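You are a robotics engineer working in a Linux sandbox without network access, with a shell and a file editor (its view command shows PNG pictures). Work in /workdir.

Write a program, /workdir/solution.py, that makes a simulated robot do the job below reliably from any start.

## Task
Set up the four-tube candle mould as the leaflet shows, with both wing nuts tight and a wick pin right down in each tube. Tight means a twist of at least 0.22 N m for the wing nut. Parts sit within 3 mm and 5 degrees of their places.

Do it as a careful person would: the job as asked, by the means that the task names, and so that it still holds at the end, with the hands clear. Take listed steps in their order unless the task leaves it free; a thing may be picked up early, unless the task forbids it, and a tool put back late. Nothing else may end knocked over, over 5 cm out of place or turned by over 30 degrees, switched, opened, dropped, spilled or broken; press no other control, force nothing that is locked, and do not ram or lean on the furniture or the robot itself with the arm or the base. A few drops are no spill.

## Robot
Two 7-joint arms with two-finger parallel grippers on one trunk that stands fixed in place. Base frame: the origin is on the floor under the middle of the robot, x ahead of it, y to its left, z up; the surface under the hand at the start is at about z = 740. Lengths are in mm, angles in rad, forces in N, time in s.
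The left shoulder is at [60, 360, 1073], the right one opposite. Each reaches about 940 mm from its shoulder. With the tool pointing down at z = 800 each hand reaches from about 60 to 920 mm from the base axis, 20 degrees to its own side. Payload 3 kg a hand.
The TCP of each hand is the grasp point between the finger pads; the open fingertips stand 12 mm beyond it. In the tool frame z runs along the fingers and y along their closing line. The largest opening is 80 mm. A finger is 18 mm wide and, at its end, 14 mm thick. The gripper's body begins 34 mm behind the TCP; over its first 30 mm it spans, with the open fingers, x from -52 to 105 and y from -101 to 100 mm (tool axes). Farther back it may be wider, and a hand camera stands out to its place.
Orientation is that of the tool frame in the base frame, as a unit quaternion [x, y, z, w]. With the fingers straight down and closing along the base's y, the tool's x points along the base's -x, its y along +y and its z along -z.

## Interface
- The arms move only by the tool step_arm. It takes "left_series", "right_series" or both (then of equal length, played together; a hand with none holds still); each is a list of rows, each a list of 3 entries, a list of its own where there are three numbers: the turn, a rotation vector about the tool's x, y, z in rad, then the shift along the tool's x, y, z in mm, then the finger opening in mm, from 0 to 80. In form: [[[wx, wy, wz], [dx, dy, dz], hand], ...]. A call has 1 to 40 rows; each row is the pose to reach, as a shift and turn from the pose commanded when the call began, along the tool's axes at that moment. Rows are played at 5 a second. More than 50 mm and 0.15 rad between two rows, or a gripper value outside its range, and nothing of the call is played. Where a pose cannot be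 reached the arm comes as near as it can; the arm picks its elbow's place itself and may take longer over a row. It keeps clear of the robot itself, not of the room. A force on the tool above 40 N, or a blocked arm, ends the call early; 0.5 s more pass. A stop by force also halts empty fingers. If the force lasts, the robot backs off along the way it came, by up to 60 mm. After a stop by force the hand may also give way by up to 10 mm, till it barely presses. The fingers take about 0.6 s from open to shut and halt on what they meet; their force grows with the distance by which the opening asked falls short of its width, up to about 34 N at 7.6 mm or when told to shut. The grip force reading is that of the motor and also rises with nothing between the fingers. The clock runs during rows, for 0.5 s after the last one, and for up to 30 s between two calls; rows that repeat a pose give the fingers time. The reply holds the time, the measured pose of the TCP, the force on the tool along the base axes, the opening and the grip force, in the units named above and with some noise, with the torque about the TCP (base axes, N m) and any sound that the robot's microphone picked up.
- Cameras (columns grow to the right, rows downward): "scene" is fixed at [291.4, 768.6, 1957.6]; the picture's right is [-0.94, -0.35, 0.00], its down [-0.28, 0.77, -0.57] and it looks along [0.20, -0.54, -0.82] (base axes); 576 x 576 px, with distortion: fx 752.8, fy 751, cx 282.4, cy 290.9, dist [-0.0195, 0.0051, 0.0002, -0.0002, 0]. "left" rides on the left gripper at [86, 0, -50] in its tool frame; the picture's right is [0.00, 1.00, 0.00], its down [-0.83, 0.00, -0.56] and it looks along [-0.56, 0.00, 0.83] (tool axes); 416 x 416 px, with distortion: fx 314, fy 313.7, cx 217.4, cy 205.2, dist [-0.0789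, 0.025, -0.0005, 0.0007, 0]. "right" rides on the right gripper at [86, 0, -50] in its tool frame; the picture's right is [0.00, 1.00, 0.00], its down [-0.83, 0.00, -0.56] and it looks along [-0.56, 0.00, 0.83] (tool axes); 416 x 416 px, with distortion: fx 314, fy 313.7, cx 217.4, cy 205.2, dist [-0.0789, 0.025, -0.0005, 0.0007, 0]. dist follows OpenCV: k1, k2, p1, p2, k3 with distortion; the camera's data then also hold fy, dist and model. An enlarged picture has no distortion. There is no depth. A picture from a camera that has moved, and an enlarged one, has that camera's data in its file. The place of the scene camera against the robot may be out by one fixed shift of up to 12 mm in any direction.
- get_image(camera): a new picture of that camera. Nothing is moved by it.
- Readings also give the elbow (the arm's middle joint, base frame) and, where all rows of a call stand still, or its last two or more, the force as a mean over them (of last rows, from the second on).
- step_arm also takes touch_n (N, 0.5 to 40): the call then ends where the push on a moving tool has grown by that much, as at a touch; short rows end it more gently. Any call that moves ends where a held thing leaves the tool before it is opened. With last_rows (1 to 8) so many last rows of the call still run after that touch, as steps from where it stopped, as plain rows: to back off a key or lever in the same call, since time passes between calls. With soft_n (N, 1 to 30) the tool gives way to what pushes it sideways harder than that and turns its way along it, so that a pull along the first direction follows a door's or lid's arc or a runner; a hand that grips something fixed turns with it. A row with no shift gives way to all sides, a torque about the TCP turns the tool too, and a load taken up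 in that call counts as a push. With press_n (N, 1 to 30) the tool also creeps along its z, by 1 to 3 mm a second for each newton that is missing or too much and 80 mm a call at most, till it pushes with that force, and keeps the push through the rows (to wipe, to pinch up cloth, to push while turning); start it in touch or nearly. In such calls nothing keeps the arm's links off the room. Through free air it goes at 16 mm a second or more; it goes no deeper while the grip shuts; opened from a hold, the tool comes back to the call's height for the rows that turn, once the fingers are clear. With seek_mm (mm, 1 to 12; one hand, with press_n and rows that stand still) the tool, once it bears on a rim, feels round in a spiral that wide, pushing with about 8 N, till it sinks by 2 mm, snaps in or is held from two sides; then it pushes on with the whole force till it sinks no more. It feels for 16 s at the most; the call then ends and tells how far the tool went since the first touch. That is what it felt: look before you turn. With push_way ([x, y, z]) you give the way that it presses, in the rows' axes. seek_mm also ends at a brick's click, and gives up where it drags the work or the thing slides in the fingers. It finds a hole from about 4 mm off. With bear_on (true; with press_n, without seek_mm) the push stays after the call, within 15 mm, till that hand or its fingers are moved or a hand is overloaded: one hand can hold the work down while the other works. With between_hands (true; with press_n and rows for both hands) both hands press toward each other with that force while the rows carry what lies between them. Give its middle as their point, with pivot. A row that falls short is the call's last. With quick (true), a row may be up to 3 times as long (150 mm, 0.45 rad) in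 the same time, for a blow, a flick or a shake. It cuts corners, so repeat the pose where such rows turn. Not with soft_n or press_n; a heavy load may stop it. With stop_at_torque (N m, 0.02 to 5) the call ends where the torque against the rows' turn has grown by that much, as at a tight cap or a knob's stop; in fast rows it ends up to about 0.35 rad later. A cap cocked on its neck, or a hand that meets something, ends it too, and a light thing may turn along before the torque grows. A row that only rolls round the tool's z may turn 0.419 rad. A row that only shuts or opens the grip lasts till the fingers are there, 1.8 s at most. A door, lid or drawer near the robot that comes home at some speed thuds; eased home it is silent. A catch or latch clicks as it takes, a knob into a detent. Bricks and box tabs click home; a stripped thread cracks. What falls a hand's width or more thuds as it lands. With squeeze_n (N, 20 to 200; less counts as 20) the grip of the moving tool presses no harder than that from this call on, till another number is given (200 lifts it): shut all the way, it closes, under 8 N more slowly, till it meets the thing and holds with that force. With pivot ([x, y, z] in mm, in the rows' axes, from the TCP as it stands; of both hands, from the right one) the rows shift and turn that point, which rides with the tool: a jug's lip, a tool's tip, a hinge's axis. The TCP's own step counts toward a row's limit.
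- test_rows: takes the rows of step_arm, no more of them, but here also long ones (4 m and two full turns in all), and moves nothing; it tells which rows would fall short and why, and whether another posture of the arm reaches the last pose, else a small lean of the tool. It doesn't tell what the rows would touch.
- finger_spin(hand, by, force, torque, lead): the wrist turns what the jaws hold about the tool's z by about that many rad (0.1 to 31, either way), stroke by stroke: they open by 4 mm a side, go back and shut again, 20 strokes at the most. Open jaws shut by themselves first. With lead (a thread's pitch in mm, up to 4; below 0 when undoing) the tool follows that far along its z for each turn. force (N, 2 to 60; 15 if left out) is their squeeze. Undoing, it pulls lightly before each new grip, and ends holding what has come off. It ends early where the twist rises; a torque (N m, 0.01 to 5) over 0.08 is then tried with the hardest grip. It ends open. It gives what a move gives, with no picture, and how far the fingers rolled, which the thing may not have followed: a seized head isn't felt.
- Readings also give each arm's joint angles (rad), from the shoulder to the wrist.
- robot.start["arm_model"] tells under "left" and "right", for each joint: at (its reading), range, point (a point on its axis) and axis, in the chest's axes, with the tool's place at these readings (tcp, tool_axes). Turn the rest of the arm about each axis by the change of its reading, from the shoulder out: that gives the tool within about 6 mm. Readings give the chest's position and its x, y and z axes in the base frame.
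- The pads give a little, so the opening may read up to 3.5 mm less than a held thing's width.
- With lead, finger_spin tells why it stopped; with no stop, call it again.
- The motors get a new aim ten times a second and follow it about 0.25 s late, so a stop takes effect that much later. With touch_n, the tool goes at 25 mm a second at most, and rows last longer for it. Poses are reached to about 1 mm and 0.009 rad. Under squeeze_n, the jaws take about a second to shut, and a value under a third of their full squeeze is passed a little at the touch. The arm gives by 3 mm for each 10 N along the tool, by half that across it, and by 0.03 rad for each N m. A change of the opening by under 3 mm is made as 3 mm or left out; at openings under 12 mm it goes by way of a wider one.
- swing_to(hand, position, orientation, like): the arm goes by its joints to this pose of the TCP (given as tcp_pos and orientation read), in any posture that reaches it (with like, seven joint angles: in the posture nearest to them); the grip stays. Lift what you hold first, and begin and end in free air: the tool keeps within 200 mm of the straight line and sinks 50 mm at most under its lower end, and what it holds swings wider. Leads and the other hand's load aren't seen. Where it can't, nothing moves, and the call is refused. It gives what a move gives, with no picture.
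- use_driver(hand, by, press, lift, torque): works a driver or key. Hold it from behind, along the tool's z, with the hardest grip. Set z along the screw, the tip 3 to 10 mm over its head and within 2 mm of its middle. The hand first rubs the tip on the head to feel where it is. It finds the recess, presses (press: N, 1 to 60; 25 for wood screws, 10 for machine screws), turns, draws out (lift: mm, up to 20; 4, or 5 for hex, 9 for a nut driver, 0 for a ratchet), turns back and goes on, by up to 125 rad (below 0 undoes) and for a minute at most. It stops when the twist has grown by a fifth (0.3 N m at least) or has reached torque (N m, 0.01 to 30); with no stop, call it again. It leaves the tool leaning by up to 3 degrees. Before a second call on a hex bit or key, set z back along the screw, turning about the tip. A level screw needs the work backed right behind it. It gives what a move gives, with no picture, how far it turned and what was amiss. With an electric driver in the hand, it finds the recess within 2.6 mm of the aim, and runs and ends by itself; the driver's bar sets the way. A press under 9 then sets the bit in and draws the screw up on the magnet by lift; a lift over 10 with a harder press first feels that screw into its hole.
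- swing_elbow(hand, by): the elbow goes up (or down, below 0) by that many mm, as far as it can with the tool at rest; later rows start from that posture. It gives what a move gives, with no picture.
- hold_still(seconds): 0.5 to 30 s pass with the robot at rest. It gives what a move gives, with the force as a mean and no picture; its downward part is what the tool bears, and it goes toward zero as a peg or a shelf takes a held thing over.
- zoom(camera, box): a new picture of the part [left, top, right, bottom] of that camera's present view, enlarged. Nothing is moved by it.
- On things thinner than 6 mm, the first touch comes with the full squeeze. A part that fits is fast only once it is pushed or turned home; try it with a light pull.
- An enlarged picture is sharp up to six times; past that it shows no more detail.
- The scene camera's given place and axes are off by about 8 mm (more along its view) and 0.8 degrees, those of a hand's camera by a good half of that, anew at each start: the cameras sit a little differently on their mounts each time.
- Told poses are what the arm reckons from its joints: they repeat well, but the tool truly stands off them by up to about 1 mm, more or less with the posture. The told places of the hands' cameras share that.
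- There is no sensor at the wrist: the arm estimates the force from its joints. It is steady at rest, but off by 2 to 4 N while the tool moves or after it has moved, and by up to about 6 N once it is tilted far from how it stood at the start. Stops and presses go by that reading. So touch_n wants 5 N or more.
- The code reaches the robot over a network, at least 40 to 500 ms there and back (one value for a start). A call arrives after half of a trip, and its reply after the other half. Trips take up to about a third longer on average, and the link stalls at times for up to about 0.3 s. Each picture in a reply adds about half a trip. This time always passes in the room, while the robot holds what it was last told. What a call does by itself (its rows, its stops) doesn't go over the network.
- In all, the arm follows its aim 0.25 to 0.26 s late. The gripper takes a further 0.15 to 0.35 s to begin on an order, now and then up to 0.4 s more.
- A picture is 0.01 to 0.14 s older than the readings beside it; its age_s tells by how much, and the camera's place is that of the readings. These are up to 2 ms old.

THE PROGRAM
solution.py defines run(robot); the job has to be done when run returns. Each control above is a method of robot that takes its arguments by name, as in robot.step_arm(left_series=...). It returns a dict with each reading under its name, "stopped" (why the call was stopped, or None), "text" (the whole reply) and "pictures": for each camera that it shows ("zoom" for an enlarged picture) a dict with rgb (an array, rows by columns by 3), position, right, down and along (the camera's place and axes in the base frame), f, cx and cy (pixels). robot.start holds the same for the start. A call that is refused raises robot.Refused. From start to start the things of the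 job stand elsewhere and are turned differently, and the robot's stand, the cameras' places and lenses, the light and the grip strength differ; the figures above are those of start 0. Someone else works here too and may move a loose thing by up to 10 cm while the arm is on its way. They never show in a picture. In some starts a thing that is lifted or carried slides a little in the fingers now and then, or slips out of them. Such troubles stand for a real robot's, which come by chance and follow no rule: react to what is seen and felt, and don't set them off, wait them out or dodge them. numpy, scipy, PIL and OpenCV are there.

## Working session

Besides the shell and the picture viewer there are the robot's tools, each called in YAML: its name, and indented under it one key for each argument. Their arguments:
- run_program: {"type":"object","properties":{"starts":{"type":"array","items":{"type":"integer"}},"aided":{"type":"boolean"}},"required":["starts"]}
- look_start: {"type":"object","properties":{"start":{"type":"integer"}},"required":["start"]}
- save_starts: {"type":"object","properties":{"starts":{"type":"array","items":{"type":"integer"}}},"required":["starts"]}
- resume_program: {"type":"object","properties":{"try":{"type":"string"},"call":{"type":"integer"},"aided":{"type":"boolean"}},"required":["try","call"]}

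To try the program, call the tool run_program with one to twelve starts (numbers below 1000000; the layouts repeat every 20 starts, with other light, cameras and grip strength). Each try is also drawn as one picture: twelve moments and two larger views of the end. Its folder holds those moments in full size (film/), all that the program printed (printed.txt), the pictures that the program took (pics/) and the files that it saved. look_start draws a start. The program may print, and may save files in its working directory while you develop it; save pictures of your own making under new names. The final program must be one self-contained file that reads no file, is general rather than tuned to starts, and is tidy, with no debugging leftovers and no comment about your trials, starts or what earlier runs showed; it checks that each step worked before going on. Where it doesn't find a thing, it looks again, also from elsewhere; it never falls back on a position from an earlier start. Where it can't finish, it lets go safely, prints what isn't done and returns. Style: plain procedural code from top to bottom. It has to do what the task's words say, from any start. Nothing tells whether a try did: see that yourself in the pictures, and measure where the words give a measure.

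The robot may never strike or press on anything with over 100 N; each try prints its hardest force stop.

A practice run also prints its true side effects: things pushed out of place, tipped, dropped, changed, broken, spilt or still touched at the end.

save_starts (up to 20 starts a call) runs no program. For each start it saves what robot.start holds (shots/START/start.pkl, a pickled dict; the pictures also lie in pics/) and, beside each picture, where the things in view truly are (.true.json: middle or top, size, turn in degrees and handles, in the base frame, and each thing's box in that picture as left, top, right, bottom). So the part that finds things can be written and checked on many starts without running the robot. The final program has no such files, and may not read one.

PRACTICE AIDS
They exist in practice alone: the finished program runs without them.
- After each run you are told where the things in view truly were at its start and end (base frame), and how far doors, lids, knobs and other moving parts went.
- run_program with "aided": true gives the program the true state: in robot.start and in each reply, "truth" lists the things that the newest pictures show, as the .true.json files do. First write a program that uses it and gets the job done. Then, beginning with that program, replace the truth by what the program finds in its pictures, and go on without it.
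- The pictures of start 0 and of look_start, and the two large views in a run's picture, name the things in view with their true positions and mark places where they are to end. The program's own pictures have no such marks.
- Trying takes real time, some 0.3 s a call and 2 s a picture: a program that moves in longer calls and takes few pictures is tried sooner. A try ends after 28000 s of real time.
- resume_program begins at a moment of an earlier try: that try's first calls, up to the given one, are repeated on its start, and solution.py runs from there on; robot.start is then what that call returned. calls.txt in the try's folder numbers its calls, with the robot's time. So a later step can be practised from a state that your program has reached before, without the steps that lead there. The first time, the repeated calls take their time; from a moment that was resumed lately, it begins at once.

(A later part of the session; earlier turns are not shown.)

```bash
cd /workdir; wc -l src/*.py; cat runs/021_start17/log.txt | cut -c1-220 | head -80
```

```text
  257 src/10_core.py
   10 src/15_hand.py
   76 src/20_calibrate.py
  145 src/30_parts.py
  172 src/40_sight.py
  154 src/45_search.py
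  355 src/50_plan.py
  102 src/60_look.py
  220 src/70_handle.py
  121 src/75_nuts.py
   76 src/80_steps.py
   96 src/90_run.py
 1784 total
[22 41] search leaflet 1 [([810, 12, 876], 0)]
[22 41] search frame 1 [([530, -27, 822], 0)]
[22 41] search left tray 1 [([503, 287, 746], 0)]
[22 41] search right tray 1 [([505, -322, 746], 0)]
[22 41] search tube 4 [([534, 240, 799], 0), ([534, 325, 799], 0), ([604, 325, 799], 0), ([679, 221, 795], 0)]
[22 41] search former 4 [([471, 369, 759], 0), ([394, 326, 759], 0), ([586, 386, 759], 0), ([381, 186, 759], 0)]
[22 41] search block 1 [([522, -404, 766], 0)]
[22 41] search trough 1 [([503, -257, 756], 0)]
[22 41] search pin 4 [([716, -378, 743], 86), ([549, -402, 827], 1), ([498, -404, 827], 0), ([446, -403, 827], 0)]
[22 41] search spacer 2 [([626, -352, 752], 0), ([537, -335, 752], 0)]
[22 41] search nut 2 [([478, -333, 755], 0), ([403, -333, 755], 0)]
[22 41] wall -577.3334599553976
[22 41] POSE [480, -250, 945] 210 0
[22 41] stops 2
[24 78] swing_to r {'hand': 'right'} pos [ 479.5 -250.1 1005.2] F [-0.8  1.3  0.9] M [ 0.   -0.01  0.01] open 39.9 | 
[25 79] S arrived elbow [  62.  -362.1 1399.9] [ 0.29 -0.25 -0.04  2.53 -0.01  0.86 -3.4 ] ymin -470
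[26 83] step_arm r {'touch_n': 8.0} pos [ 480.7 -250.1  944.1] F [0.3 0.5 1.6] M [-0.03  0.03  0.09] open 39.9 | 
[26 83] S down elbow [  99.9 -350.9 1397. ] [ 0.3  -0.13 -0.04  2.59 -0.01  0.68 -3.4 ] ymin -459
[27 86] S still elbow [  99.9 -350.9 1397. ] [ 0.3  -0.13 -0.04  2.59 -0.01  0.68 -3.4 ] ymin -459
[28 88] S up elbow [  61.1 -363.  1400. ] [ 0.3  -0.26 -0.04  2.53 -0.01  0.86 -3.4 ] ymin -471
[29 92] step_arm r {'touch_n': 8.0} pos [ 480.  -250.   945.1] F [-0.3  1.8  2.3] M [-0.12  0.01  0.05] open 39.9 | 
[29 92] S down elbow [  99.1 -351.9 1397.1] [ 0.3  -0.13 -0.05  2.59 -0.01  0.68 -3.4 ] ymin -460
[30 95] S still elbow [  99.1 -351.9 1397.1] [ 0.3  -0.13 -0.05  2.59 -0.01  0.69 -3.4 ] ymin -460
[31 97] S up elbow [  62.1 -363.1 1399.9] [ 0.3  -0.25 -0.05  2.53 -0.02  0.86 -3.4 ] ymin -471
[31 97] POSE [620, -300, 945] 195 0
[31 97] stops 2
[32 99] swing_to r {'hand': 'right'} pos [ 620.  -299.8 1004.6] F [0.7 1.1 1.6] M [-0.08  0.06  0.  ] open 39.9 | 
[33 100] S arrived elbow [ 178.9 -348.  1377.1] [ 0.08  0.12  0.02  2.1  -0.    0.93 -3.29] ymin -456
[34 104] step_arm r {'touch_n': 8.0} pos [ 620.1 -299.7  945.2] F [0.3 1.2 2.3] M [ 0.06 -0.05  0.11] open 39.9 | 
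[34 104] S down elbow [ 204.2 -345.9 1365.9] [ 0.08  0.2   0.03  2.15 -0.02  0.78 -3.28] ymin -454
[35 107] S still elbow [ 204.2 -345.9 1365.9] [ 0.08  0.2   0.03  2.15 -0.02  0.78 -3.28] ymin -454
[36 109] S up elbow [ 177.9 -349.1 1377.1] [ 0.07  0.12  0.04  2.1  -0.    0.93 -3.3 ] ymin -457
[37 113] step_arm r {'touch_n': 8.0} pos [ 620.1 -300.2  944.9] F [-0.4  0.7  1.1] M [-0.01  0.07  0.06] open 39.9 | 
[37 113] S down elbow [ 205.  -347.  1364.9] [ 0.07  0.21  0.04  2.15 -0.01  0.79 -3.29] ymin -455
[38 116] S still elbow [ 205.  -347.  1364.9] [ 0.07  0.21  0.04  2.15 -0.01  0.79 -3.29] ymin -455
[39 118] S up elbow [ 178. -349. 1377.] [ 0.06  0.12  0.04  2.1  -0.    0.93 -3.29] ymin -457
[39 118] POSE [620, -300, 945] 150 0
[39 118] stops 2
[40 120] swing_to r {'hand': 'right'} pos [ 619.7 -300.3 1004.5] F [-0.3  1.9  1.8] M [-0.09  0.   -0.03] open 39.9 | 
[41 122] S arrived elbow [ 178.9 -348.1 1377. ] [ 0.1   0.12  0.01  2.1   0.    0.93 -2.51] ymin -455
[42 126] step_arm r {'touch_n': 8.0} pos [ 619.9 -299.3  945.4] F [-0.4  0.   1.7] M [ 0.1   0.02 -0.03] open 39.9 | 
[42 126] S down elbow [ 204.1 -345.  1366. ] [ 0.09  0.21  0.01  2.15 -0.01  0.79 -2.51] ymin -453
[43 128] S still elbow [ 204.1 -345.  1366. ] [ 0.09  0.21  0.01  2.15 -0.01  0.79 -2.51] ymin -453
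[44 131] S up elbow [ 178.1 -347.8 1377. ] [ 0.09  0.12  0.02  2.1  -0.01  0.92 -2.51] ymin -456
[45 135] step_arm r {'touch_n': 8.0} pos [ 620.  -300.1  945.1] F [0.8 0.9 2. ] M [0.04 0.11 0.  ] open 39.9 | 
[45 135] S down elbow [ 204. -346. 1366.] [ 0.09  0.2   0.02  2.16 -0.01  0.77 -2.5 ] ymin -453
[46 137] S still elbow [ 204. -346. 1366.] [ 0.09  0.2   0.02  2.16 -0.01  0.77 -2.5 ] ymin -453
[47 140] S up elbow [ 178.8 -348.  1376.8] [ 0.08  0.12  0.03  2.1   0.    0.93 -2.52] ymin -456
[47 140] POSE [480, -250, 945] -90 0
[47 140] stops 2
[48 147] swing_to r {'hand': 'right'} pos [ 480.  -250.  1005.1] F [ 0.6 -0.6  1.4] M [0.2  0.06 0.02] open 39.9 | 
[49 148] S arrived elbow [  61.  -359.  1399.8] [ 0.24 -0.25  0.01  2.53  0.    0.86  1.83] ymin -467
[50 152] step_arm r {'touch_n': 8.0} pos [ 479.9 -250.1  944.6] F [-0.4  1.6  0.9] M [-0.18 -0.07  0.05] open 39.9 | 
[50 152] S down elbow [  98. -349. 1397.] [ 0.24 -0.13  0.02  2.59  0.    0.69  1.82] ymin -457
[51 155] S still elbow [  98. -349. 1397.] [ 0.24 -0.13  0.02  2.59  0.    0.69  1.82] ymin -457
[52 157] S up elbow [  60.  -358.  1399.9] [ 0.23 -0.25  0.02  2.53  0.01  0.87  1.82] ymin -466
[53 161] step_arm r {'touch_n': 8.0} pos [ 480.7 -249.8  944.5] F [-0.1  1.4  1. ] M [-0.1   0.01  0.08] open 39.9 | 
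[53 161] S down elbow [  98. -349. 1397.] [ 0.23 -0.13  0.03  2.59  0.    0.68  1.82] ymin -456
[54 164] S still elbow [  98. -349. 1397.] [ 0.23 -0.13  0.03  2.59  0.    0.68  1.82] ymin -456
[55 166] S up elbow [  60.9 -356.9 1400. ] [ 0.22 -0.25  0.03  2.53  0.01  0.86  1.82] ymin -465
[55 166] POSE [560, -300, 945] 90 -20
[55 166] stops 2
[56 172] swing_to r {'hand': 'right'} pos [ 560.4 -299.8 1004.9] F [-0.1  2.   1.2] M [-0.29 -0.04 -0.06] open 39.9 | 
[57 174] S arrived elbow [ 127.9 -360.1 1392. ] [ 0.14 -0.05 -0.11  2.32  0.44  0.91 -1.83] ymin -468
[58 178] step_arm r {'touch_n': 8.0} pos [ 559.9 -299.9  945. ] F [-0.9  1.8  2.9] M [-0.27 -0.06  0.02] open 39.9 | 
[58 178] S down elbow [ 161. -354. 1383.] [ 0.14  0.06 -0.1   2.36  0.52  0.77 -1.91] ymin -462
[59 180] S still elbow [ 161. -354. 1383.] [ 0.14  0.06 -0.1   2.36  0.52  0.77 -1.91] ymin -462
[60 183] S up elbow [ 129.  -360.1 1392.1] [ 0.13 -0.04 -0.11  2.31  0.44  0.91 -1.82] ymin -468
[61 187] step_arm r {'touch_n': 8.0} pos [ 560.6 -299.8  945.6] F [0.4 1.3 2.9] M [-0.21  0.08  0.05] open 39.9 | 
[61 187] S down elbow [ 162.2 -354.1 1383.1] [ 0.14  0.06 -0.1   2.35  0.52  0.78 -1.92] ymin -462
[62 189] S still elbow [ 162.2 -354.1 1383.1] [ 0.14  0.06 -0.1   2.35  0.52  0.78 -1.92] ymin -462
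[63 192] S up elbow [ 127.9 -360.  1391.9] [ 0.13 -0.04 -0.1   2.32  0.44  0.91 -1.83] ymin -468
[63 192] POSE [560, -300, 945] 90 20
[63 192] stops 2
[64 194] swing_to r {'hand': 'right'} pos [ 559.7 -299.5 1005.1] F [ 0.7 -0.5  1.1] M [ 0.25 -0.06 -0.02] open 39.9 | 
[65 195] S arrived elbow [ 137.1 -343.1 1389.9] [ 0.2  -0.01  0.02  2.26 -0.41  1.   -1.11] ymin -450
[66 199] step_arm r {'touch_n': 8.0} pos [ 560.5 -300.   944.7] F [-0.4 -0.6  2.8] M [ 0.29 -0.05  0.2 ] open 39.9 | 
[66 199] S down elbow [ 170.1 -337.1 1380.1] [ 0.2   0.09  0.01  2.3  -0.44  0.88 -1.05] ymin -445
[67 202] S still elbow [ 170.1 -337.1 1380.1] [ 0.2   0.09  0.01  2.3  -0.44  0.88 -1.05] ymin -445
[68 204] S up elbow [ 139.2 -342.1 1388.9] [ 0.2  -0.01  0.02  2.25 -0.41  1.01 -1.11] ymin -450
```

```bash
cd /workdir; cat src/10_core.py src/50_plan.py
```

```text
import cv2
import numpy as np
from scipy.optimize import least_squares
from scipy.spatial.transform import Rotation

HANDS = ("left", "right")
OTHER = {"left": "right", "right": "left"}
SIDE = {"left": 1.0, "right": -1.0}
UP = np.array([0.0, 0.0, 1.0])
TABLE = 740.0
TRAY = TABLE + 4.0

ARM = {hand: {"grip": 80.0, "mount": np.zeros(6), "held": None} for hand in HANDS}
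WORLD = {}
THINGS = []
FAILED_POSES = []
HAND_SKINS = {}


class Trouble(Exception):
    """A step did not work out."""


# ---------------------------------------------------------------- geometry

def turn(axis, degrees):
    return Rotation.from_rotvec(np.radians(degrees) * np.asarray(axis, float)).as_matrix()


def rot_z(degrees):
    return turn(UP, degrees)


def pose(position, rotation=np.eye(3)):
    matrix = np.eye(4)
    matrix[:3, :3], matrix[:3, 3] = rotation, position
    return matrix


def apply(matrix, points):
    return np.asarray(points, float) @ matrix[:3, :3].T + matrix[:3, 3]


def shifted(matrix, offset):
    return pose(matrix[:3, 3] + offset, matrix[:3, :3])


def unit(vectors):
    return vectors / (np.linalg.norm(vectors, axis=-1, keepdims=True) + 1e-12)


def heading(vector):
    return np.degrees(np.arctan2(vector[1], vector[0]))


def wrap(degrees, period=360.0):
    return (degrees + period / 2) % period - period / 2


def alike(first, second, millimetres, degrees):
    """Whether two poses differ by less than a distance and an angle."""
    cosine = (np.trace(first[:3, :3].T @ second[:3, :3]) - 1) / 2
    return np.linalg.norm(first[:3, 3] - second[:3, 3]) < millimetres and cosine > np.cos(np.radians(degrees))


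def tool_down(yaw, pitch=0.0):
    """Fingers down; a positive pitch lifts the camera and points the fingers to its side."""
    return rot_z(yaw) @ np.diag([-1.0, 1.0, -1.0]) @ turn([0, 1, 0], pitch)


def middle_yaw(hand, matrix):
    """The yaw at which the wrist is in the middle of its roll, at the place of a tool pose."""
    return heading(matrix[:3, 3] - [60, 360 * SIDE[hand], 0]) - 45 * SIDE[hand]


def tool_yaw(hand, matrix):
    """The yaw of a tool pose, counted within the span that the wrist can roll through."""
    middle = middle_yaw(hand, matrix)
    return middle + wrap(heading(matrix[:3, 1]) - 90 - middle)


# ---------------------------------------------------------------- arms

def forward(hand, angles):
    """The tool's pose, and each joint's axis and a point on it, at these joint angles."""
    model = WORLD["arm_model"][hand]
    turns = Rotation.from_rotvec(unit(np.array(model["axis"])) * (angles - model["at"])[:, None]).as_matrix()
    chain, axes, points = pose(WORLD["chest"]), [], []
    for axis, point, rotation in zip(model["axis"], model["point"], turns):
        axes.append(chain[:3, :3] @ axis)
        points.append(apply(chain, point))
        chain = chain @ pose(point - rotation @ point, rotation)
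    return chain @ pose(model["tcp"], np.array(model["tool_axes"]).T), np.array(axes), np.array(points)


def posture(hand, target, near=None, swivel=0.0):
    """Joint angles for a tool pose, clear of the joint limits; None if there are none.

    The elbow is on top, unless the search sets out from angles near by, or swivel lets it wander sideways.
    """
    low, high = (np.array(WORLD["arm_model"][hand]["range"]) + [0.04, -0.04]).T
    low[3] = 0.6
    azimuth = middle_yaw(hand, target) + 45 * SIDE[hand]
    roll = SIDE[hand] * (tool_yaw(hand, target) - azimuth)
    angles = np.array([-SIDE[hand] * np.radians(azimuth), 0.3, 0, 2.0, 0, 0.8, np.radians(roll)]) if near is None else near
    ease, misses = np.array([1, 1, swivel, 1, 1, 1, 1]), [np.inf] * 4
    while len(misses) < 5 or misses[-1] < 0.8 * misses[-5]:
        tool, axes, points = forward(hand, angles)
        error = np.r_[(target[:3, 3] - tool[:3, 3]) / 300,
                      Rotation.from_matrix(target[:3, :3] @ tool[:3, :3].T).as_rotvec()]
        misses.append(np.linalg.norm(error))
        if misses[-1] < 0.003:
            return angles
        free, motions = ease, np.c_[np.cross(axes, tool[:3, 3] - points) / 300, axes].T
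        for _ in range(2):
            jacobian = motions * free
            step = free * (jacobian.T @ np.linalg.solve(jacobian @ jacobian.T + 0.002 * np.eye(6), error))
            free = free * ~((angles <= low) & (step < 0) | (angles >= high) & (step > 0))
        angles = np.clip(angles + step * 0.5 / max(0.5, np.abs(step).max()), low, high)
    return None


def any_posture(hand, target, near=None):
    angles = posture(hand, target, near)
    return posture(hand, target, near, 0.4) if angles is None else angles


def note(reply):
    """Keep the readings of a reply."""
    for hand in HANDS:
        rotation = Rotation.from_quat(reply[hand + "_orientation"]).as_matrix()
        ARM[hand].update(pose=pose(reply[hand + "_tcp_pos"], rotation),
                         opening=reply[hand + "_opening"],
                         force=np.array(reply[hand + "_wrist_force"]),
                         moment=np.array(reply[hand + "_moment"]),
                         angles=np.array(reply[hand + "_joint angles"]))
        if ARM[hand]["held"]:
            ARM[hand]["held"]["place"] = ARM[hand]["pose"] @ ARM[hand]["hold"]
    return reply


def path(hand, start, end, stride=35.0, count=None):
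    """Tool poses along a straight line, rolling the way round that the wrist allows."""
    yaws = tool_yaw(hand, start), tool_yaw(hand, end)
    first, last = rot_z(-yaws[0]) @ start[:3, :3], rot_z(-yaws[1]) @ end[:3, :3]
    lean = Rotation.from_matrix(last @ first.T).as_rotvec()
    shift = end[:3, 3] - start[:3, 3]
    angle = np.radians(abs(yaws[1] - yaws[0])) + np.linalg.norm(lean)
    count = count or int(np.ceil(max(1e-6, np.linalg.norm(shift) / stride, angle / 0.13)))
    return [pose(start[:3, 3] + share * shift,
                 rot_z(yaws[0] + share * (yaws[1] - yaws[0])) @ Rotation.from_rotvec(share * lean).as_matrix() @ first)
            for share in np.arange(1, count + 1) / count]


def play(robot, paths, **options):
    """Play a list of tool poses for one hand or both, and return why it stopped, if it did."""
    length = max(len(poses) for poses in paths.values())
    bases = {hand: ARM[hand]["pose"] for hand in paths}
    done = 0
    while done < length:
        series, count = {}, min(40, length - done)
        for hand, poses in paths.items():
            steps = [np.linalg.inv(bases[hand]) @ poses[min(k, len(poses) - 1)] for k in range(done, done + count)]
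            turns = [Rotation.from_matrix(step[:3, :3]).as_rotvec() for step in steps]
            series[hand] = [[w.tolist(), step[:3, 3].tolist(), float(ARM[hand]["grip"])] for w, step in zip(turns, steps)]
            count = min([count] + [k + 1 for k, w in enumerate(turns) if np.linalg.norm(w) > 2.9])
        reply = note(robot.step_arm(**{hand + "_series": rows[:count] for hand, rows in series.items()}, **options))
        if reply["stopped"]:
            return reply["stopped"]
        done += count
        bases = {hand: poses[min(done, len(poses)) - 1] for hand, poses in paths.items()}
    return None


def move(robot, hand, *targets, stride=35.0, rest=1, **options):
    """Go through the given tool poses in straight lines."""
    poses, start = [], ARM[hand]["pose"]
    for target in targets:
        poses += path(hand, start, target, stride)
        start = target
    return play(robot, {hand: poses + poses[-1:] * rest}, **options)


def fingers(robot, hand, opening):
    ARM[hand]["grip"] = opening
    play(robot, {hand: [ARM[hand]["pose"]]})


def is_at(hand, target, millimetres):
    return alike(ARM[hand]["pose"], target, millimetres, 3)


# ---------------------------------------------------------------- cameras

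def view_of(hand, picture):
    """A picture together with the place of its camera, as told."""
    left, _, right = np.linalg.svd(np.array([picture["right"], picture["down"], picture["along"]]).T)
    return {"hand": hand, "rgb": np.asarray(picture["rgb"]), "told": pose(picture["position"], left @ right),
            "focal": np.array([picture["f"], picture.get("fy", picture["f"])]),
            "centre": np.array([picture["cx"], picture["cy"]]) - 0.5,
            "dist": np.array(picture.get("dist", np.zeros(5)), float),
            "tool": ARM[hand]["pose"], "opening": ARM[hand]["opening"]}


def mounted(view, mount):
    """The view with its camera's true place: mount is a shift in mm and a turn in 1/300 rad."""
    return dict(view, camera=view["told"] @ pose(mount[:3], Rotation.from_rotvec(mount[3:] / 300).as_matrix()))


def project(view, points):
    local = (np.asarray(points, float) - view["camera"][:3, 3]) @ view["camera"][:3, :3]
    depth = np.maximum(local[..., 2], 1e-3)
    x, y = np.clip(local[..., 0] / depth, -1.5, 1.5), np.clip(local[..., 1] / depth, -1.5, 1.5)
    k1, k2, p1, p2, k3 = view["dist"]
    r2 = x * x + y * y
    scale = 1 + r2 * (k1 + r2 * (k2 + r2 * k3))
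    bent = np.stack([x * scale + 2 * p1 * x * y + p2 * (r2 + 2 * x * x),
                     y * scale + p1 * (r2 + 2 * y * y) + 2 * p2 * x * y], -1)
    return view["centre"] + view["focal"] * bent


def rays(view, pixels):
    flat = (np.asarray(pixels, float).reshape(-1, 1, 2) - view["centre"]) / view["focal"]
    flat = cv2.undistortPoints(flat, np.eye(3), view["dist"]).reshape(-1, 2)
    return unit(np.c_[flat, np.ones(len(flat))] @ view["camera"][:3, :3].T)


def picture(robot, hand):
    return mounted(view_of(hand, robot.get_image(camera=hand)["pictures"][hand]), ARM[hand]["mount"])


def close_up(robot, hand, points, margin=12.0):
    """An enlarged picture that takes in these points, as far as the camera sees them."""
    lens = ARM[hand]["lens"]
    now = mounted(dict(lens, told=ARM[hand]["pose"] @ np.linalg.inv(lens["tool"]) @ lens["told"]), ARM[hand]["mount"])
    size = lens["rgb"].shape[0]
    pixels = np.clip(project(now, points).reshape(-1, 2), 0, size)
    half = np.clip(np.ptp(pixels, axis=0).max() / 2 + margin, size / 12, size / 2)
    middle = np.clip((pixels.min(0) + pixels.max(0)) / 2, half, size - half)
    reply = robot.zoom(camera=hand, box=[int(round(v)) for v in np.r_[middle - half, middle + half]])
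    return mounted(view_of(hand, reply["pictures"]["zoom"]), ARM[hand]["mount"])


def aim(point, distance, yaw, pitch):
    """The tool pose from which the hand's camera looks at a point."""
    rotation = tool_down(yaw, pitch)
    return pose(np.asarray(point, float) - rotation @ (np.array([86, 0, -50]) + distance * np.array([-0.5625, 0, 0.8268])),
                rotation)


def wake(robot):
    WORLD["arm_model"] = robot.start["arm_model"]
    WORLD["chest"] = np.array(robot.start["chest position"])
    note(robot.start)
    for hand in HANDS:
        ARM[hand]["lens"] = view_of(hand, robot.start["pictures"][hand])



# ---------------------------------------------------------------- keeping clear

CORNER, CELL, CELLS = np.array([0.0, -900.0]), 2.0, (650, 900)
# Sideways and upward gaps to look for, and what it costs to do without each.
GAPS = ((2.5, 0.5, np.inf), (4.5, 1.0, 6.0), (6.0, 1.5, 2.5), (8.5, 2.0, 1.2), (12.0, 3.0, 0.6))
ASIDE = np.array([650.0, 0.0, 1000.0])
RUN_IN = 90.0
UPPER_ARM_UPRIGHT = np.array([0.0, 0.0, 0.0, 2.05, 0.0, 1.09, 0.0])
# About how far the hand moves for a radian of each joint.
LEVERS = np.array([300, 400, 300, 400, 150, 200, 110])
PARK = {hand: pose([330, 350 * SIDE[hand], 1330], tool_down(0)) for hand in HANDS}


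def box_skin(low, high, spacing):
    grid = np.stack(np.meshgrid(*(np.linspace(a, b, int((b - a) / spacing) + 2) for a, b in zip(low, high))), -1)
    grid = grid.reshape(-1, 3)
    return grid[(np.isclose(grid, low) | np.isclose(grid, high)).any(1)]


def hand_skin(opening):
    """Points on the hand and on the arm's last link, in the tool frame, the fingertips first."""
    if opening not in HAND_SKINS:
        skins = [box_skin(low, high, 3.5 if k < 4 else 6.0) for k, (low, high) in enumerate(hand_boxes(opening))]
        skins += [box_skin((-32, -92, -158), (32, 92, -102), 8.0)]
        skins += [ring(46 if z > -160 else 58, z, 6.0)[0] for z in range(-102, -300, -7)]
        HAND_SKINS[opening] = np.concatenate(skins)
    return HAND_SKINS[opening]


def arm_skin(hand, angles):
    """Points round the wrist and the forearm."""
    _, axes, joints = forward(hand, angles)
    ball = unit(box_skin((-1, -1, -1), (1, 1, 1), 0.3))
    middles = [(joints[5] + side * axes[5], 70) for side in (-45, 0, 45)]
    middles += [(joints[5] + share * (joints[3] - joints[5]), 110) for share in (0.25, 0.5, 0.75, 1.0)]
    return np.concatenate([middle + radius * ball for middle, radius in middles])


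def cells_of(points):
    row, column = (np.clip((points[:, k] - CORNER[k]) / CELL + 0.5, 0, CELLS[k] - 1).astype(int) for k in (0, 1))
    return row * CELLS[1] + column


def relief(points, sideways, upward):
    """The heights under which nothing may come that is to keep these gaps to the points."""
    heights = np.zeros(CELLS, np.float32)
    np.maximum.at(heights.ravel(), cells_of(points), (points[:, 2] + upward).astype(np.float32))
    span = np.arange(-int(sideways / CELL), int(sideways / CELL) + 1) * CELL
    return cv2.dilate(heights, (np.hypot(span, span[:, None]) <= sideways + 0.4).astype(np.uint8))


def clear_of(heights, points):
    return (points[:, 2] > heights.take(cells_of(points))).all()


def clutter(*spared):
    """Points on all things but the spared ones."""
    return np.concatenate([apply(thing["place"], SHAPES[thing["kind"]][part]) for part in ("skin", "edges")
                           for thing in THINGS if not any(thing is each for each in spared)])


def surroundings(*spared):
    points = clutter(*spared)
    return {"points": points[points[:, 2] > TRAY + 1],
            "reliefs": [relief(points, sideways, upward) for sideways, upward, _ in GAPS]}


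def side_wall():
    return min([-530] + [tray["place"][1, 3] - 255 for tray in things("right tray")])


def in_room(points):
    """Whether points stay off the side wall, the back wall and the shelf over the table's back."""
    x, y, z = points.T
    return (y > side_wall()).all() and (x < 1000).all() and not ((x > 680) & (z > 1400)).any()


def floor_at(point):
    for tray in things("left tray", "right tray"):
        if (np.abs(apply(np.linalg.inv(tray["place"]), point)[:2]) < SHAPES[tray["kind"]]["box"][1, :2]).all():
            return TRAY
    return TABLE


def lean_of(tool):
    return np.degrees(np.arccos(np.clip(-tool[2, 2], -1, 1)))


def gap_cost(tool, slanted, opening, around):
    """What it costs that the hand passes close to things, coming from straight above or along its fingers."""
    if slanted:
        if (opening, "reliefs") not in HAND_SKINS:
            HAND_SKINS[opening, "reliefs"] = [relief(hand_skin(opening) + ASIDE, *gaps[:2]) for gaps in GAPS]
        reliefs, points = HAND_SKINS[opening, "reliefs"], apply(np.linalg.inv(tool), around["points"]) + ASIDE
    else:
< truncated 60 characters >d_skin(opening))
    close = points[points[:, 2] <= reliefs[-1].take(cells_of(points))]
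    return sum(price for heights, (_, _, price) in zip(reliefs, GAPS) if not clear_of(heights, close))


def way_out(tool, slanted):
    return -tool[:3, 2] if slanted else UP


def pose_cost(hand, tool, slanted, opening, around, bound, headroom=RUN_IN):
    """How awkward it is to come to a tool pose; infinite if that cannot be, or costs over the bound."""
    cost = lean_of(tool) / 20 + 8 * abs(tool[2, 1]) + slanted
    cost += sum(2.0 for other, failed in FAILED_POSES if other == hand and alike(tool, failed, 20, 25))
    if cost >= bound or abs(tool_yaw(hand, tool) - middle_yaw(hand, tool)) > 157:
        return np.inf
    points = apply(tool, hand_skin(opening))
    floor = np.where(hand_skin(opening)[:, 2] > -9, floor_at(tool[:3, 3]) + 0.8, TRAY + 3)
    run_in = (RUN_IN if slanted else headroom) * way_out(tool, slanted)
    if (points[:, 2] < floor).any() or not in_room(points + slanted * run_in):
        return np.inf
    cost += gap_cost(tool, slanted, opening, around)
    limits = np.array(WORLD["arm_model"][hand]["range"])
    for swivel, price in ((0.0, 0.0), (0.4, 3.0)):
        angles = posture(hand, tool, None, swivel) if cost + price < bound else None
        raised = None if angles is None else posture(hand, shifted(tool, run_in), angles, swivel)
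        spare = np.zeros(7) if raised is None else np.abs(np.array([angles, raised])[..., None] - limits).min((0, 2))
        if spare[6] > 0.1:
            break
    else:
        return np.inf
    arm = arm_skin(hand, angles)
    if spare[3] < 0.09 or not (clear_of(around["reliefs"][-1], arm) and in_room(arm) and arm[:, 2].min() > TRAY + 25):
        return np.inf
    price += 2 * max(1.1 - angles[3], 0) + 8 * max(0.3 - abs(angles[5]), 0) + 3 * abs(angles[2] * np.sin(angles[1]))
    return cost + price + 3 * np.maximum(0.45 - spare, 0).sum() + 0.15 * abs(angles[6])


def way_is_free(hand, stops, heights, skin):
    """Whether the arm can swing through sets of joint angles with itself and points in the tool frame above a relief."""
    outmost = np.concatenate([arm_skin(hand, ARM[hand]["angles"]), apply(ARM[hand]["pose"], skin)])[:, 1].min()
    leeway = [0, max(side_wall() + 8 - outmost, 0), 0]
    for first, last in zip(stops, stops[1:]):
        between = np.linspace(first, last, int(np.abs((last - first) * LEVERS).sum() / 12) + 2)
        tools = np.array([forward(hand, angles)[0] for angles in between])
        chord = np.linspace(tools[0, :3, 3], tools[-1, :3, 3], len(tools))
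        if np.linalg.norm(tools[:, :3, 3] - chord, axis=1).max() > 160 or tools[:, 2, 3].min() < chord[:, 2].min() - 35:
            return False
        for k, tool in enumerate(tools):
            points = apply(tool, skin) if k % 3 else np.concatenate([apply(tool, skin), arm_skin(hand, between[k])])
            if not (clear_of(heights, points) and in_room(points + leeway) and points[:, 2].min() > TRAY + 20):
                return False
    return True


def route(hand, target):
    """Tool poses, each with its joint angles, by which to swing from over the hand's place to over a pose.

    The way is as low as is safe. Its detour has the upper arm upright, where a shoulder that has wound round can be
    turned back without moving the hand.
    """
    start, held = ARM[hand]["pose"], ARM[hand]["held"]
    skin = np.concatenate([hand_skin(60)] + ([apply(np.linalg.inv(start), skin_of(held))] if held else []))
    for gap, detour in ((25, False), (25, True), (12, False), (12, True)):
        heights, ends = relief(clutter(held), gap, gap), [ARM[hand]["angles"], None]
        for level in np.arange(min(start[2, 3], target[2, 3]), 1200, 20):
            tools = [shifted(tool, max(level - tool[2, 3], 0) * UP) for tool in (start, target)]
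            ends = [any_posture(hand, tool, near) for tool, near in zip(tools, ends)]
            if ends[0] is None or ends[1] is None:
                break
            wound = np.clip(ends[0][2], -2.7, 2.7) * np.array([-1, 0, 1, 0, 0, 0, 0])
            vias = detour * ([UPPER_ARM_UPRIGHT + wound] * int(abs(wound[2]) > 0.6) + [UPPER_ARM_UPRIGHT])
            if way_is_free(hand, [ends[0], *vias, ends[1]], heights, skin):
                return [(tools[0], ends[0]), *((forward(hand, via)[0], via) for via in vias), (tools[1], ends[1])]
    return None


def go(robot, hand, *targets, stride=30.0):
    """Go through tool poses in free air, and make sure of getting there."""
    stopped = move(robot, hand, *targets, stride=stride, rest=2)
    if stopped or not is_at(hand, targets[-1], 6):
        raise Trouble("the %s hand did not get through (%s)" % (hand, stopped or "out of reach"))


def swing(robot, hand, tool, angles):
    """Go to a tool pose by the joints; if the robot will not, lead the tool along the same way."""
    try:
        reply = note(robot.swing_to(hand=hand, position=tool[:3, 3].tolist(), like=angles.tolist(),
                                    orientation=Rotation.from_matrix(tool[:3, :3]).as_quat().tolist()))
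        if reply["stopped"]:
            raise Trouble("the %s arm did not get through (%s)" % (hand, reply["stopped"]))
    except robot.Refused:
        go(robot, hand, *(forward(hand, each)[0] for each in np.linspace(ARM[hand]["angles"], angles, 9)[1:-1]), tool)


def travel(robot, hand, target, opening=None):
    """Take a hand up, over all that stands in between and down to a pose, setting its fingers on the way."""
    for _ in range(5):
        stops = route(hand, target)
        if not stops or is_at(hand, stops[0][0], 8):
            break
        go(robot, hand, stops[0][0])
        stops = None
    if not stops:
        raise Trouble("no free way for the %s hand" % hand)
    if opening not in (None, ARM[hand]["grip"]):
        fingers(robot, hand, opening)
    for tool, angles in stops[1:]:
        swing(robot, hand, tool, angles)
    go(robot, hand, target)


def park(robot, hand):
    if not is_at(hand, PARK[hand], 20):
        travel(robot, hand, PARK[hand])


# ---------------------------------------------------------------- choosing grips

# Each part's holds: its width between the fingers, the height of the point to hold it by, the tool's yaw against it,
# how far the tool may stay beside and behind that point, and how far it may lean against the part's axis.
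HOLDS = {"former": [(29.3, 23, 90, (0,), (9.5,), 12), (40.0, 14, 90, (0,), (6.5, 8.5), 180)],
         "tube": [(34.0, 98, 90, (0,), (0.0, 5.0), 180)],
         "trough": [(56.0, 14, 0, (0, -15, 15, -30, 30), (0.0, 4.0), 180)],
         "spacer": [(18.0, 10, 90, (0, -3, 3, -5.5, 5.5), (4.0, 6.5), 180)],
         "nut": [(41.2, 16, 90, (0, -3.5, 3.5, -5.5, 5.5), (1.0, 5.0, 7.5), 180)],
         "pin": [(13.0, 23, 90, (0, -3.5, 3.5, -5.5, 5.5), (6.5, 8.0), 180)]}
# How much wider than a part the fingers may come down, and what each costs.
OPENINGS = ((14, 0.0), (8, 1.0), (5, 3.0))
TURNED = ("former", "tube", "spacer")
ACROSS_WINGS = np.array([[0.84, 0, -0.54], [0.84, 0, 0.54]])
PITCHES = (0, 6, -6, 12, -12, 21, -21, 32)
PITCHES_LYING = (-45, -48, -52, -58, -66, -76, -90, 66, 69, 73, 80, 90, 100)


def upright(thing):
    return thing["place"][2, 2] > 0.95


def roll_of(thing):
    """By how much a lying thing has to be turned about its own axis for its x axis to be level."""
    return np.degrees(np.arctan(-thing["place"][2, 0] / (thing["place"][2, 1] + 1e-9)))


def grips(thing):
    """The ways to hold a thing as it now rests: a small cost, the tool's pose, and the width between the pads."""
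    kind, place, found = thing["kind"], thing["place"], []
    pitches, spin = PITCHES, 0.0
    if place[2, 2] < -0.7:
        pitches = [wrap(180 + pitch) for pitch in PITCHES + (-32, 45)]
    elif not upright(thing):
        pitches, spin = PITCHES_LYING, roll_of(thing)
    for width, height, yaw, asides, gaps, lean in HOLDS[kind]:
        centres = [(0.0, pose([0, 0, height], tool_down(yaw + spin + angle, pitch)), width)
                   for pitch in pitches if abs(pitch) <= lean and (kind != "nut" or abs(spin) < 7)
                   for angle in range(0, 360, 15 if kind in TURNED and not spin else 180)]
        if kind == "nut" and not upright(thing):
            centres += [(1.0, pose([0, 0, 7.75], turn([1, 0, 0], tip) @ tool_down(flip)), 15.5)
                        for tip in (90, -90) for flip in (0, 180)]
        found += [(cost + 0.4 * k + 0.15 * min(abs(aside), 6), place @ centre @ pose([aside, 0, -gap]), width)
                  for cost, centre, width in centres for aside in asides for k, gap in enumerate(gaps)]
    return found


def pinches(thing):
    """Other ways to hold a low thing, good enough to shift it: wherever two of its sides face each other."""
    points = apply(thing["place"], np.concatenate([SHAPES[thing["kind"]][part] for part in ("skin", "edges")]))
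    middle, found = skin_of(thing).mean(0), []
    levels = np.arange(floor_at(middle) + 1.5, points[:, 2].max() - 2.5, 2.0)
    axes = np.r_[np.eye(3), ACROSS_WINGS] if thing["kind"] == "nut" else np.eye(3)
    yaws = [heading(axis) + 90 for axis in axes @ thing["place"][:3, :3].T if abs(axis[2]) < 0.4]
    if thing["kind"] in TURNED:
        yaws = range(0, 180, 15) if abs(thing["place"][2, 2]) > 0.9 else heading(thing["place"][:3, 2]) + np.array([0, 90])
    for yaw, pitch in [(yaw, pitch) for yaw in yaws for pitch in (0, 12, -12, 24, -24) if len(levels) < 20]:
        rotation = tool_down(yaw, pitch)
        x, y, z = ((points - middle) @ rotation).T
        for aside, level in [(aside, level) for aside in np.arange(x.min() - 4, x.max() + 4, 3.0) for level in levels]:
            reach = (level - middle[2] + 9 * abs(rotation[2, 0]) - aside * rotation[2, 0]) / rotation[2, 2]
            between, swept = ((np.abs(x - aside) < 9 + margin) & (z < reach + margin) for margin in (-2.0, 1.5))
            if between.sum() < 8 or np.ptp(y[swept]) > np.ptp(y[between]) + 0.6:
                continue
            low, high = y[between].min(), y[between].max()
            pads = [np.c_[x, z][between & touching] for touching in (y < low + 0.5, y > high - 0.5)]
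            skew = np.linalg.norm(pads[0][:, None] - pads[1], axis=-1).min() / (high - low + 4)
            if skew < 0.3 and 2.5 < high - low < 60:
                tool = pose(middle + rotation @ [aside, (low + high) / 2, reach - 12], rotation)
                cost = 2 + 8 * skew + np.hypot(aside, (low + high) / 2) / 25 + 6 / (reach - pads[0][:, 1].min())
                cost += 6 * (high - low < 3.5)
                found += [(cost, tool @ pose([0, 0, 0], rot_z(flip)), round(high - low)) for flip in (0, 180)]
    return sorted(found, key=lambda entry: entry[0])


def spun(place, step):
    return [place @ pose([0, 0, 0], rot_z(angle)) for angle in range(0, 360, step)]


def choose(thing, holds, goals, bound, serves):
    """The hand, the grip and the goal, of a list of (cost, place), with which a thing is best moved; None if none do.

    serves tells whether a hand with a grip, given in the thing's frame, can do what has to follow.
    """
    if not goals:
        return None
    around, best, placings = surroundings(thing), None, {}
    slants = (False,) if thing["kind"] == "pin" and upright(thing) else (False, True)
    rooms = [RUN_IN + 80 * (thing["kind"] == "pin" and place[2, 2] > 0.8) for place in (thing["place"], goals[0][1])]
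    for hand in sorted(HANDS, key=lambda hand: -SIDE[hand] * thing["place"][1, 3]):
        crossing = max(-SIDE[hand] * thing["place"][1, 3], 0) / 40
        for extra, tool, width in holds:
            grip = np.linalg.inv(thing["place"]) @ tool
            ends = np.array([goal for _, goal in goals]) @ grip
            keys = [(hand, width, end.tobytes()) for end in np.round(ends, 2) + 0.0]
            for slanted, (spare, tight) in [(slanted, entry) for slanted in slants for entry in OPENINGS]:
                least = min(price + placings.get(key, 0.0) for (price, _), key in zip(goals, keys))
                opening, cost = max(round(width) + spare, 12), crossing + extra + tight
                cost += pose_cost(hand, tool, slanted, opening, around, bound - cost - least, rooms[0])
                for (price, goal), end, key in zip(goals, ends, keys):
                    if key not in placings and cost + price + lean_of(end) / 20 < bound:
                        placings[key] = pose_cost(hand, end, False, round(width) + 8, around, bound - price, rooms[1])
                    if cost + price + placings.get(key, np.inf) < bound and not serves(hand, grip):
                        placings.update(dict.fromkeys(keys, np.inf))
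                    if cost + price + placings.get(key, np.inf) < bound:
                        bound = cost + price + placings[key]
                        best = {"cost": bound, "thing": thing, "hand": hand, "tool": tool, "width": width,
                                "opening": opening, "slanted": slanted, "goal": goal, "end": end}
    return best


def free_spots(thing):
    """The three points on the table or in a tray with most room round them."""
    heights = relief(clutter(thing), 0, 0)
    table = np.zeros(CELLS, np.uint8)
    feet = np.concatenate([skin_of(each) for each in things("left tray", "right tray", "frame", "leaflet")])
    rows, columns = np.unravel_index(cells_of(feet[feet[:, 2] < TABLE + 20]), CELLS)
    cv2.fillConvexPoly(table, cv2.convexHull(np.c_[columns, rows].astype(np.int32)), 1)
    near, tall = (CELL * cv2.distanceTransform(free.astype(np.uint8), cv2.DIST_L2, 5)
                  for free in ((heights < TRAY + 2) & (table > 0), heights < TABLE + 55))
    points = CORNER + CELL * np.stack(np.indices(CELLS), -1)
    room = near - np.abs(SHAPES[thing["kind"]]["box"][:, :2]).max()
    worth = np.minimum(room, 20 + SHAPES[thing["kind"]]["box"][1, 2]) + 0.3 * np.minimum(tall, 130)
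    worth -= np.linalg.norm(points - thing["place"][:2, 3], axis=-1) / 15
    worth[room < 10], spots = -np.inf, []
    while len(spots) < 3 and np.isfinite(worth.max()):
        spot = points[np.unravel_index(worth.argmax(), CELLS)]
        worth[np.linalg.norm(points - spot, axis=-1) < 70] = -np.inf
        spots.append(np.r_[spot, floor_at(np.r_[spot, TABLE])])
    return spots


def resting_goals(thing, attitudes):
    """Free places at which to put a part down in any of these (cost, rotation), at any yaw, with their costs."""
    goals, heights = [], relief(clutter(thing), 9, 0)
    for rank, spot in enumerate(free_spots(thing)):
        for cost, rotation in [(cost, rot_z(yaw) @ rotation) for cost, rotation in attitudes for yaw in range(0, 360, 30)]:
            points = SHAPES[thing["kind"]]["edges"] @ rotation.T
            goal = pose(spot - [*(points.min(0) + points.max(0))[:2] / 2, points[:, 2].min()], rotation)
            if clear_of(heights, (points + goal[:3, 3]) * [1, 1, 0] + (spot[2] + 1) * UP):
                goals.append((cost + 0.3 * rank, goal))
    return goals
```

```bash
cd /workdir; cat dev/t_plan.py; cat dev/build.sh; export OMP_NUM_THREADS=1 OPENBLAS_NUM_THREADS=1; (timeout 1500 python3 dev/t_plan.py "[11,5,15,19,1,3,0,14,10,4,6,12]" > tmp/t_plan.out 2>&1 &) ; sleep 1
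```

```text
import sys; sys.path.insert(0,'dev')
from lib import *
from multiprocessing import Pool
cv2.setNumThreads(1)
def sethand(h,T):
    q=posture(h,T); ARM[h].update(pose=T,angles=q if q is not None else posture(h,T,None,0.4))
    if ARM[h]['held']: ARM[h]['held']['place']=T@ARM[h]['hold']
def do(P,up):
    th=P['thing']; h=P['hand']; T0=P['tool']; hold=np.linalg.inv(T0)@th['place']; T1=P['goal']@np.linalg.inv(hold); sethand(OTHER[h],PARK[OTHER[h]])
    txt='%s%s%.1f/%d%s'%(th['kind'][:2],h[0].upper(),P['cost'],lean_of(T0),'s'*P['slanted'])
    if isinstance(P['width'],int): txt+='P%d'%P['width']
    if not upright(th): txt+='>%d^%d'%(lean_of(T1),np.degrees(np.arccos(P['goal'][2,2]*.99999)))
    way=way_out(T0,P['slanted']); rise=rise_over(th,T0,way); back=max(RUN_IN*P['slanted'],rise+20)
    if route(h,shifted(T0,back*way)) is None: txt+='(R0)'
    lift=70 if th['kind']=='pin' and upright(th) else back-15
    ARM[h].update(held=th,hold=hold); sethand(h,shifted(T0,4*UP+lift*way))
    if th['kind']=='nut' and P['seat'] is not None:
        _,st=best_sweep([h],th,P["seat"],np.linalg.inv(hold),165)
        if st is None: txt+='(SWEEP)'
        else: T1=mould()@st@np.linalg.inv(hold)
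    if route(h,shifted(T1,up*UP)) is None: txt+='(R1)'; pickle.dump(dict(ARM=ARM,WORLD=WORLD,THINGS=THINGS,hand=h,target=shifted(T1,up*UP)),open('tmp/noroute%d.pkl'%S[0],'wb'))
    sethand(h,T1); ARM[h]['held']=None; sethand(h,shifted(T1,50*UP)); th['moves']=th.get('moves',0)+1
    return txt
S=[0]
def one(s):
    S[0]=s
    D=load(s); THINGS[:]=pickle.load(open('tmp/things%d.pkl'%s,'rb')); o=[]; t0=time.time()
    for t in things('pin'):
        if abs(depth_of(t))<4: t['place']=shifted(t['place'],depth_of(t)*UP)
    for h in HANDS: ARM[h]['held']=None; sethand(h,PARK[h])
    steps=[('former',x) for x in (-78,78,-26,26)]+[('tube',x) for x in (-78,78,-26,26)]+[('trough',0)]+[(k,x) for k in ('spacer','nut') for x in STUDS]+[('pin',x) for x in SLOTS]
    for kind,x in steps:
        if len(sys.argv)>2 and kind not in sys.argv[2]:
            th=[t for t in things(kind) if 'seat' not in t][0]; th['seat']=seat_of(kind,x); th['place']=mould()@th['seat']; continue
        for k in range(8):
            try: P=next_move(kind,x)
            except Trouble:
                pickle.dump(THINGS,open('tmp/stuck%d%s.pkl'%(s,kind),'wb'))
                o.append(kind+'NONE'); th=[t for t in things(kind) if 'seat' not in t][0]; th['seat']=seat_of(kind,x); th['place']=mould()@th['seat']; break
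            th=P['thing']; tube=th['kind']=='pin' and P['goal'][2,2]>.8
            if P['seat'] is not None:
                tx=do(P,SEATS[kind][1]+32); th['seat']=P['seat']; th['place']=mould()@th['seat']
                if P['cost']>8 or '(' in tx or kind=='nut': o.append(tx)
                if kind=='nut':
                    hh=best_sweep([P['hand'],OTHER[P['hand']]],th,th['seat'],FLAT_GRIP,210)[0]
                    if hh!=P['hand']: o.append('(RATCHET %s)'%hh)
                break
            o.append('~'+do(P,32+122*tube)); g=P['goal']; th['place']=g
            if g[2,2]>0.8: th['place']=pose([*g[:2,3],TABLE+137.2 if tube else floor_at(g[:3,3])],rot_z(heading(g[:3,0])))
        else: o.append(kind+'LOOP')
    print(s,'%.0fs'%(time.time()-t0),' '.join(o),flush=True)
if __name__=='__main__':
    with Pool(2) as p: p.map(one,eval(sys.argv[1]),1)
#!/bin/bash
cd /workdir; cat src/*.py > solution.py; for f in "$@"; do cat dev/$f.py >> solution.py; done; python3 -m py_compile solution.py && python3 -m pyflakes solution.py 2>/dev/null | head; wc -l solution.py
```

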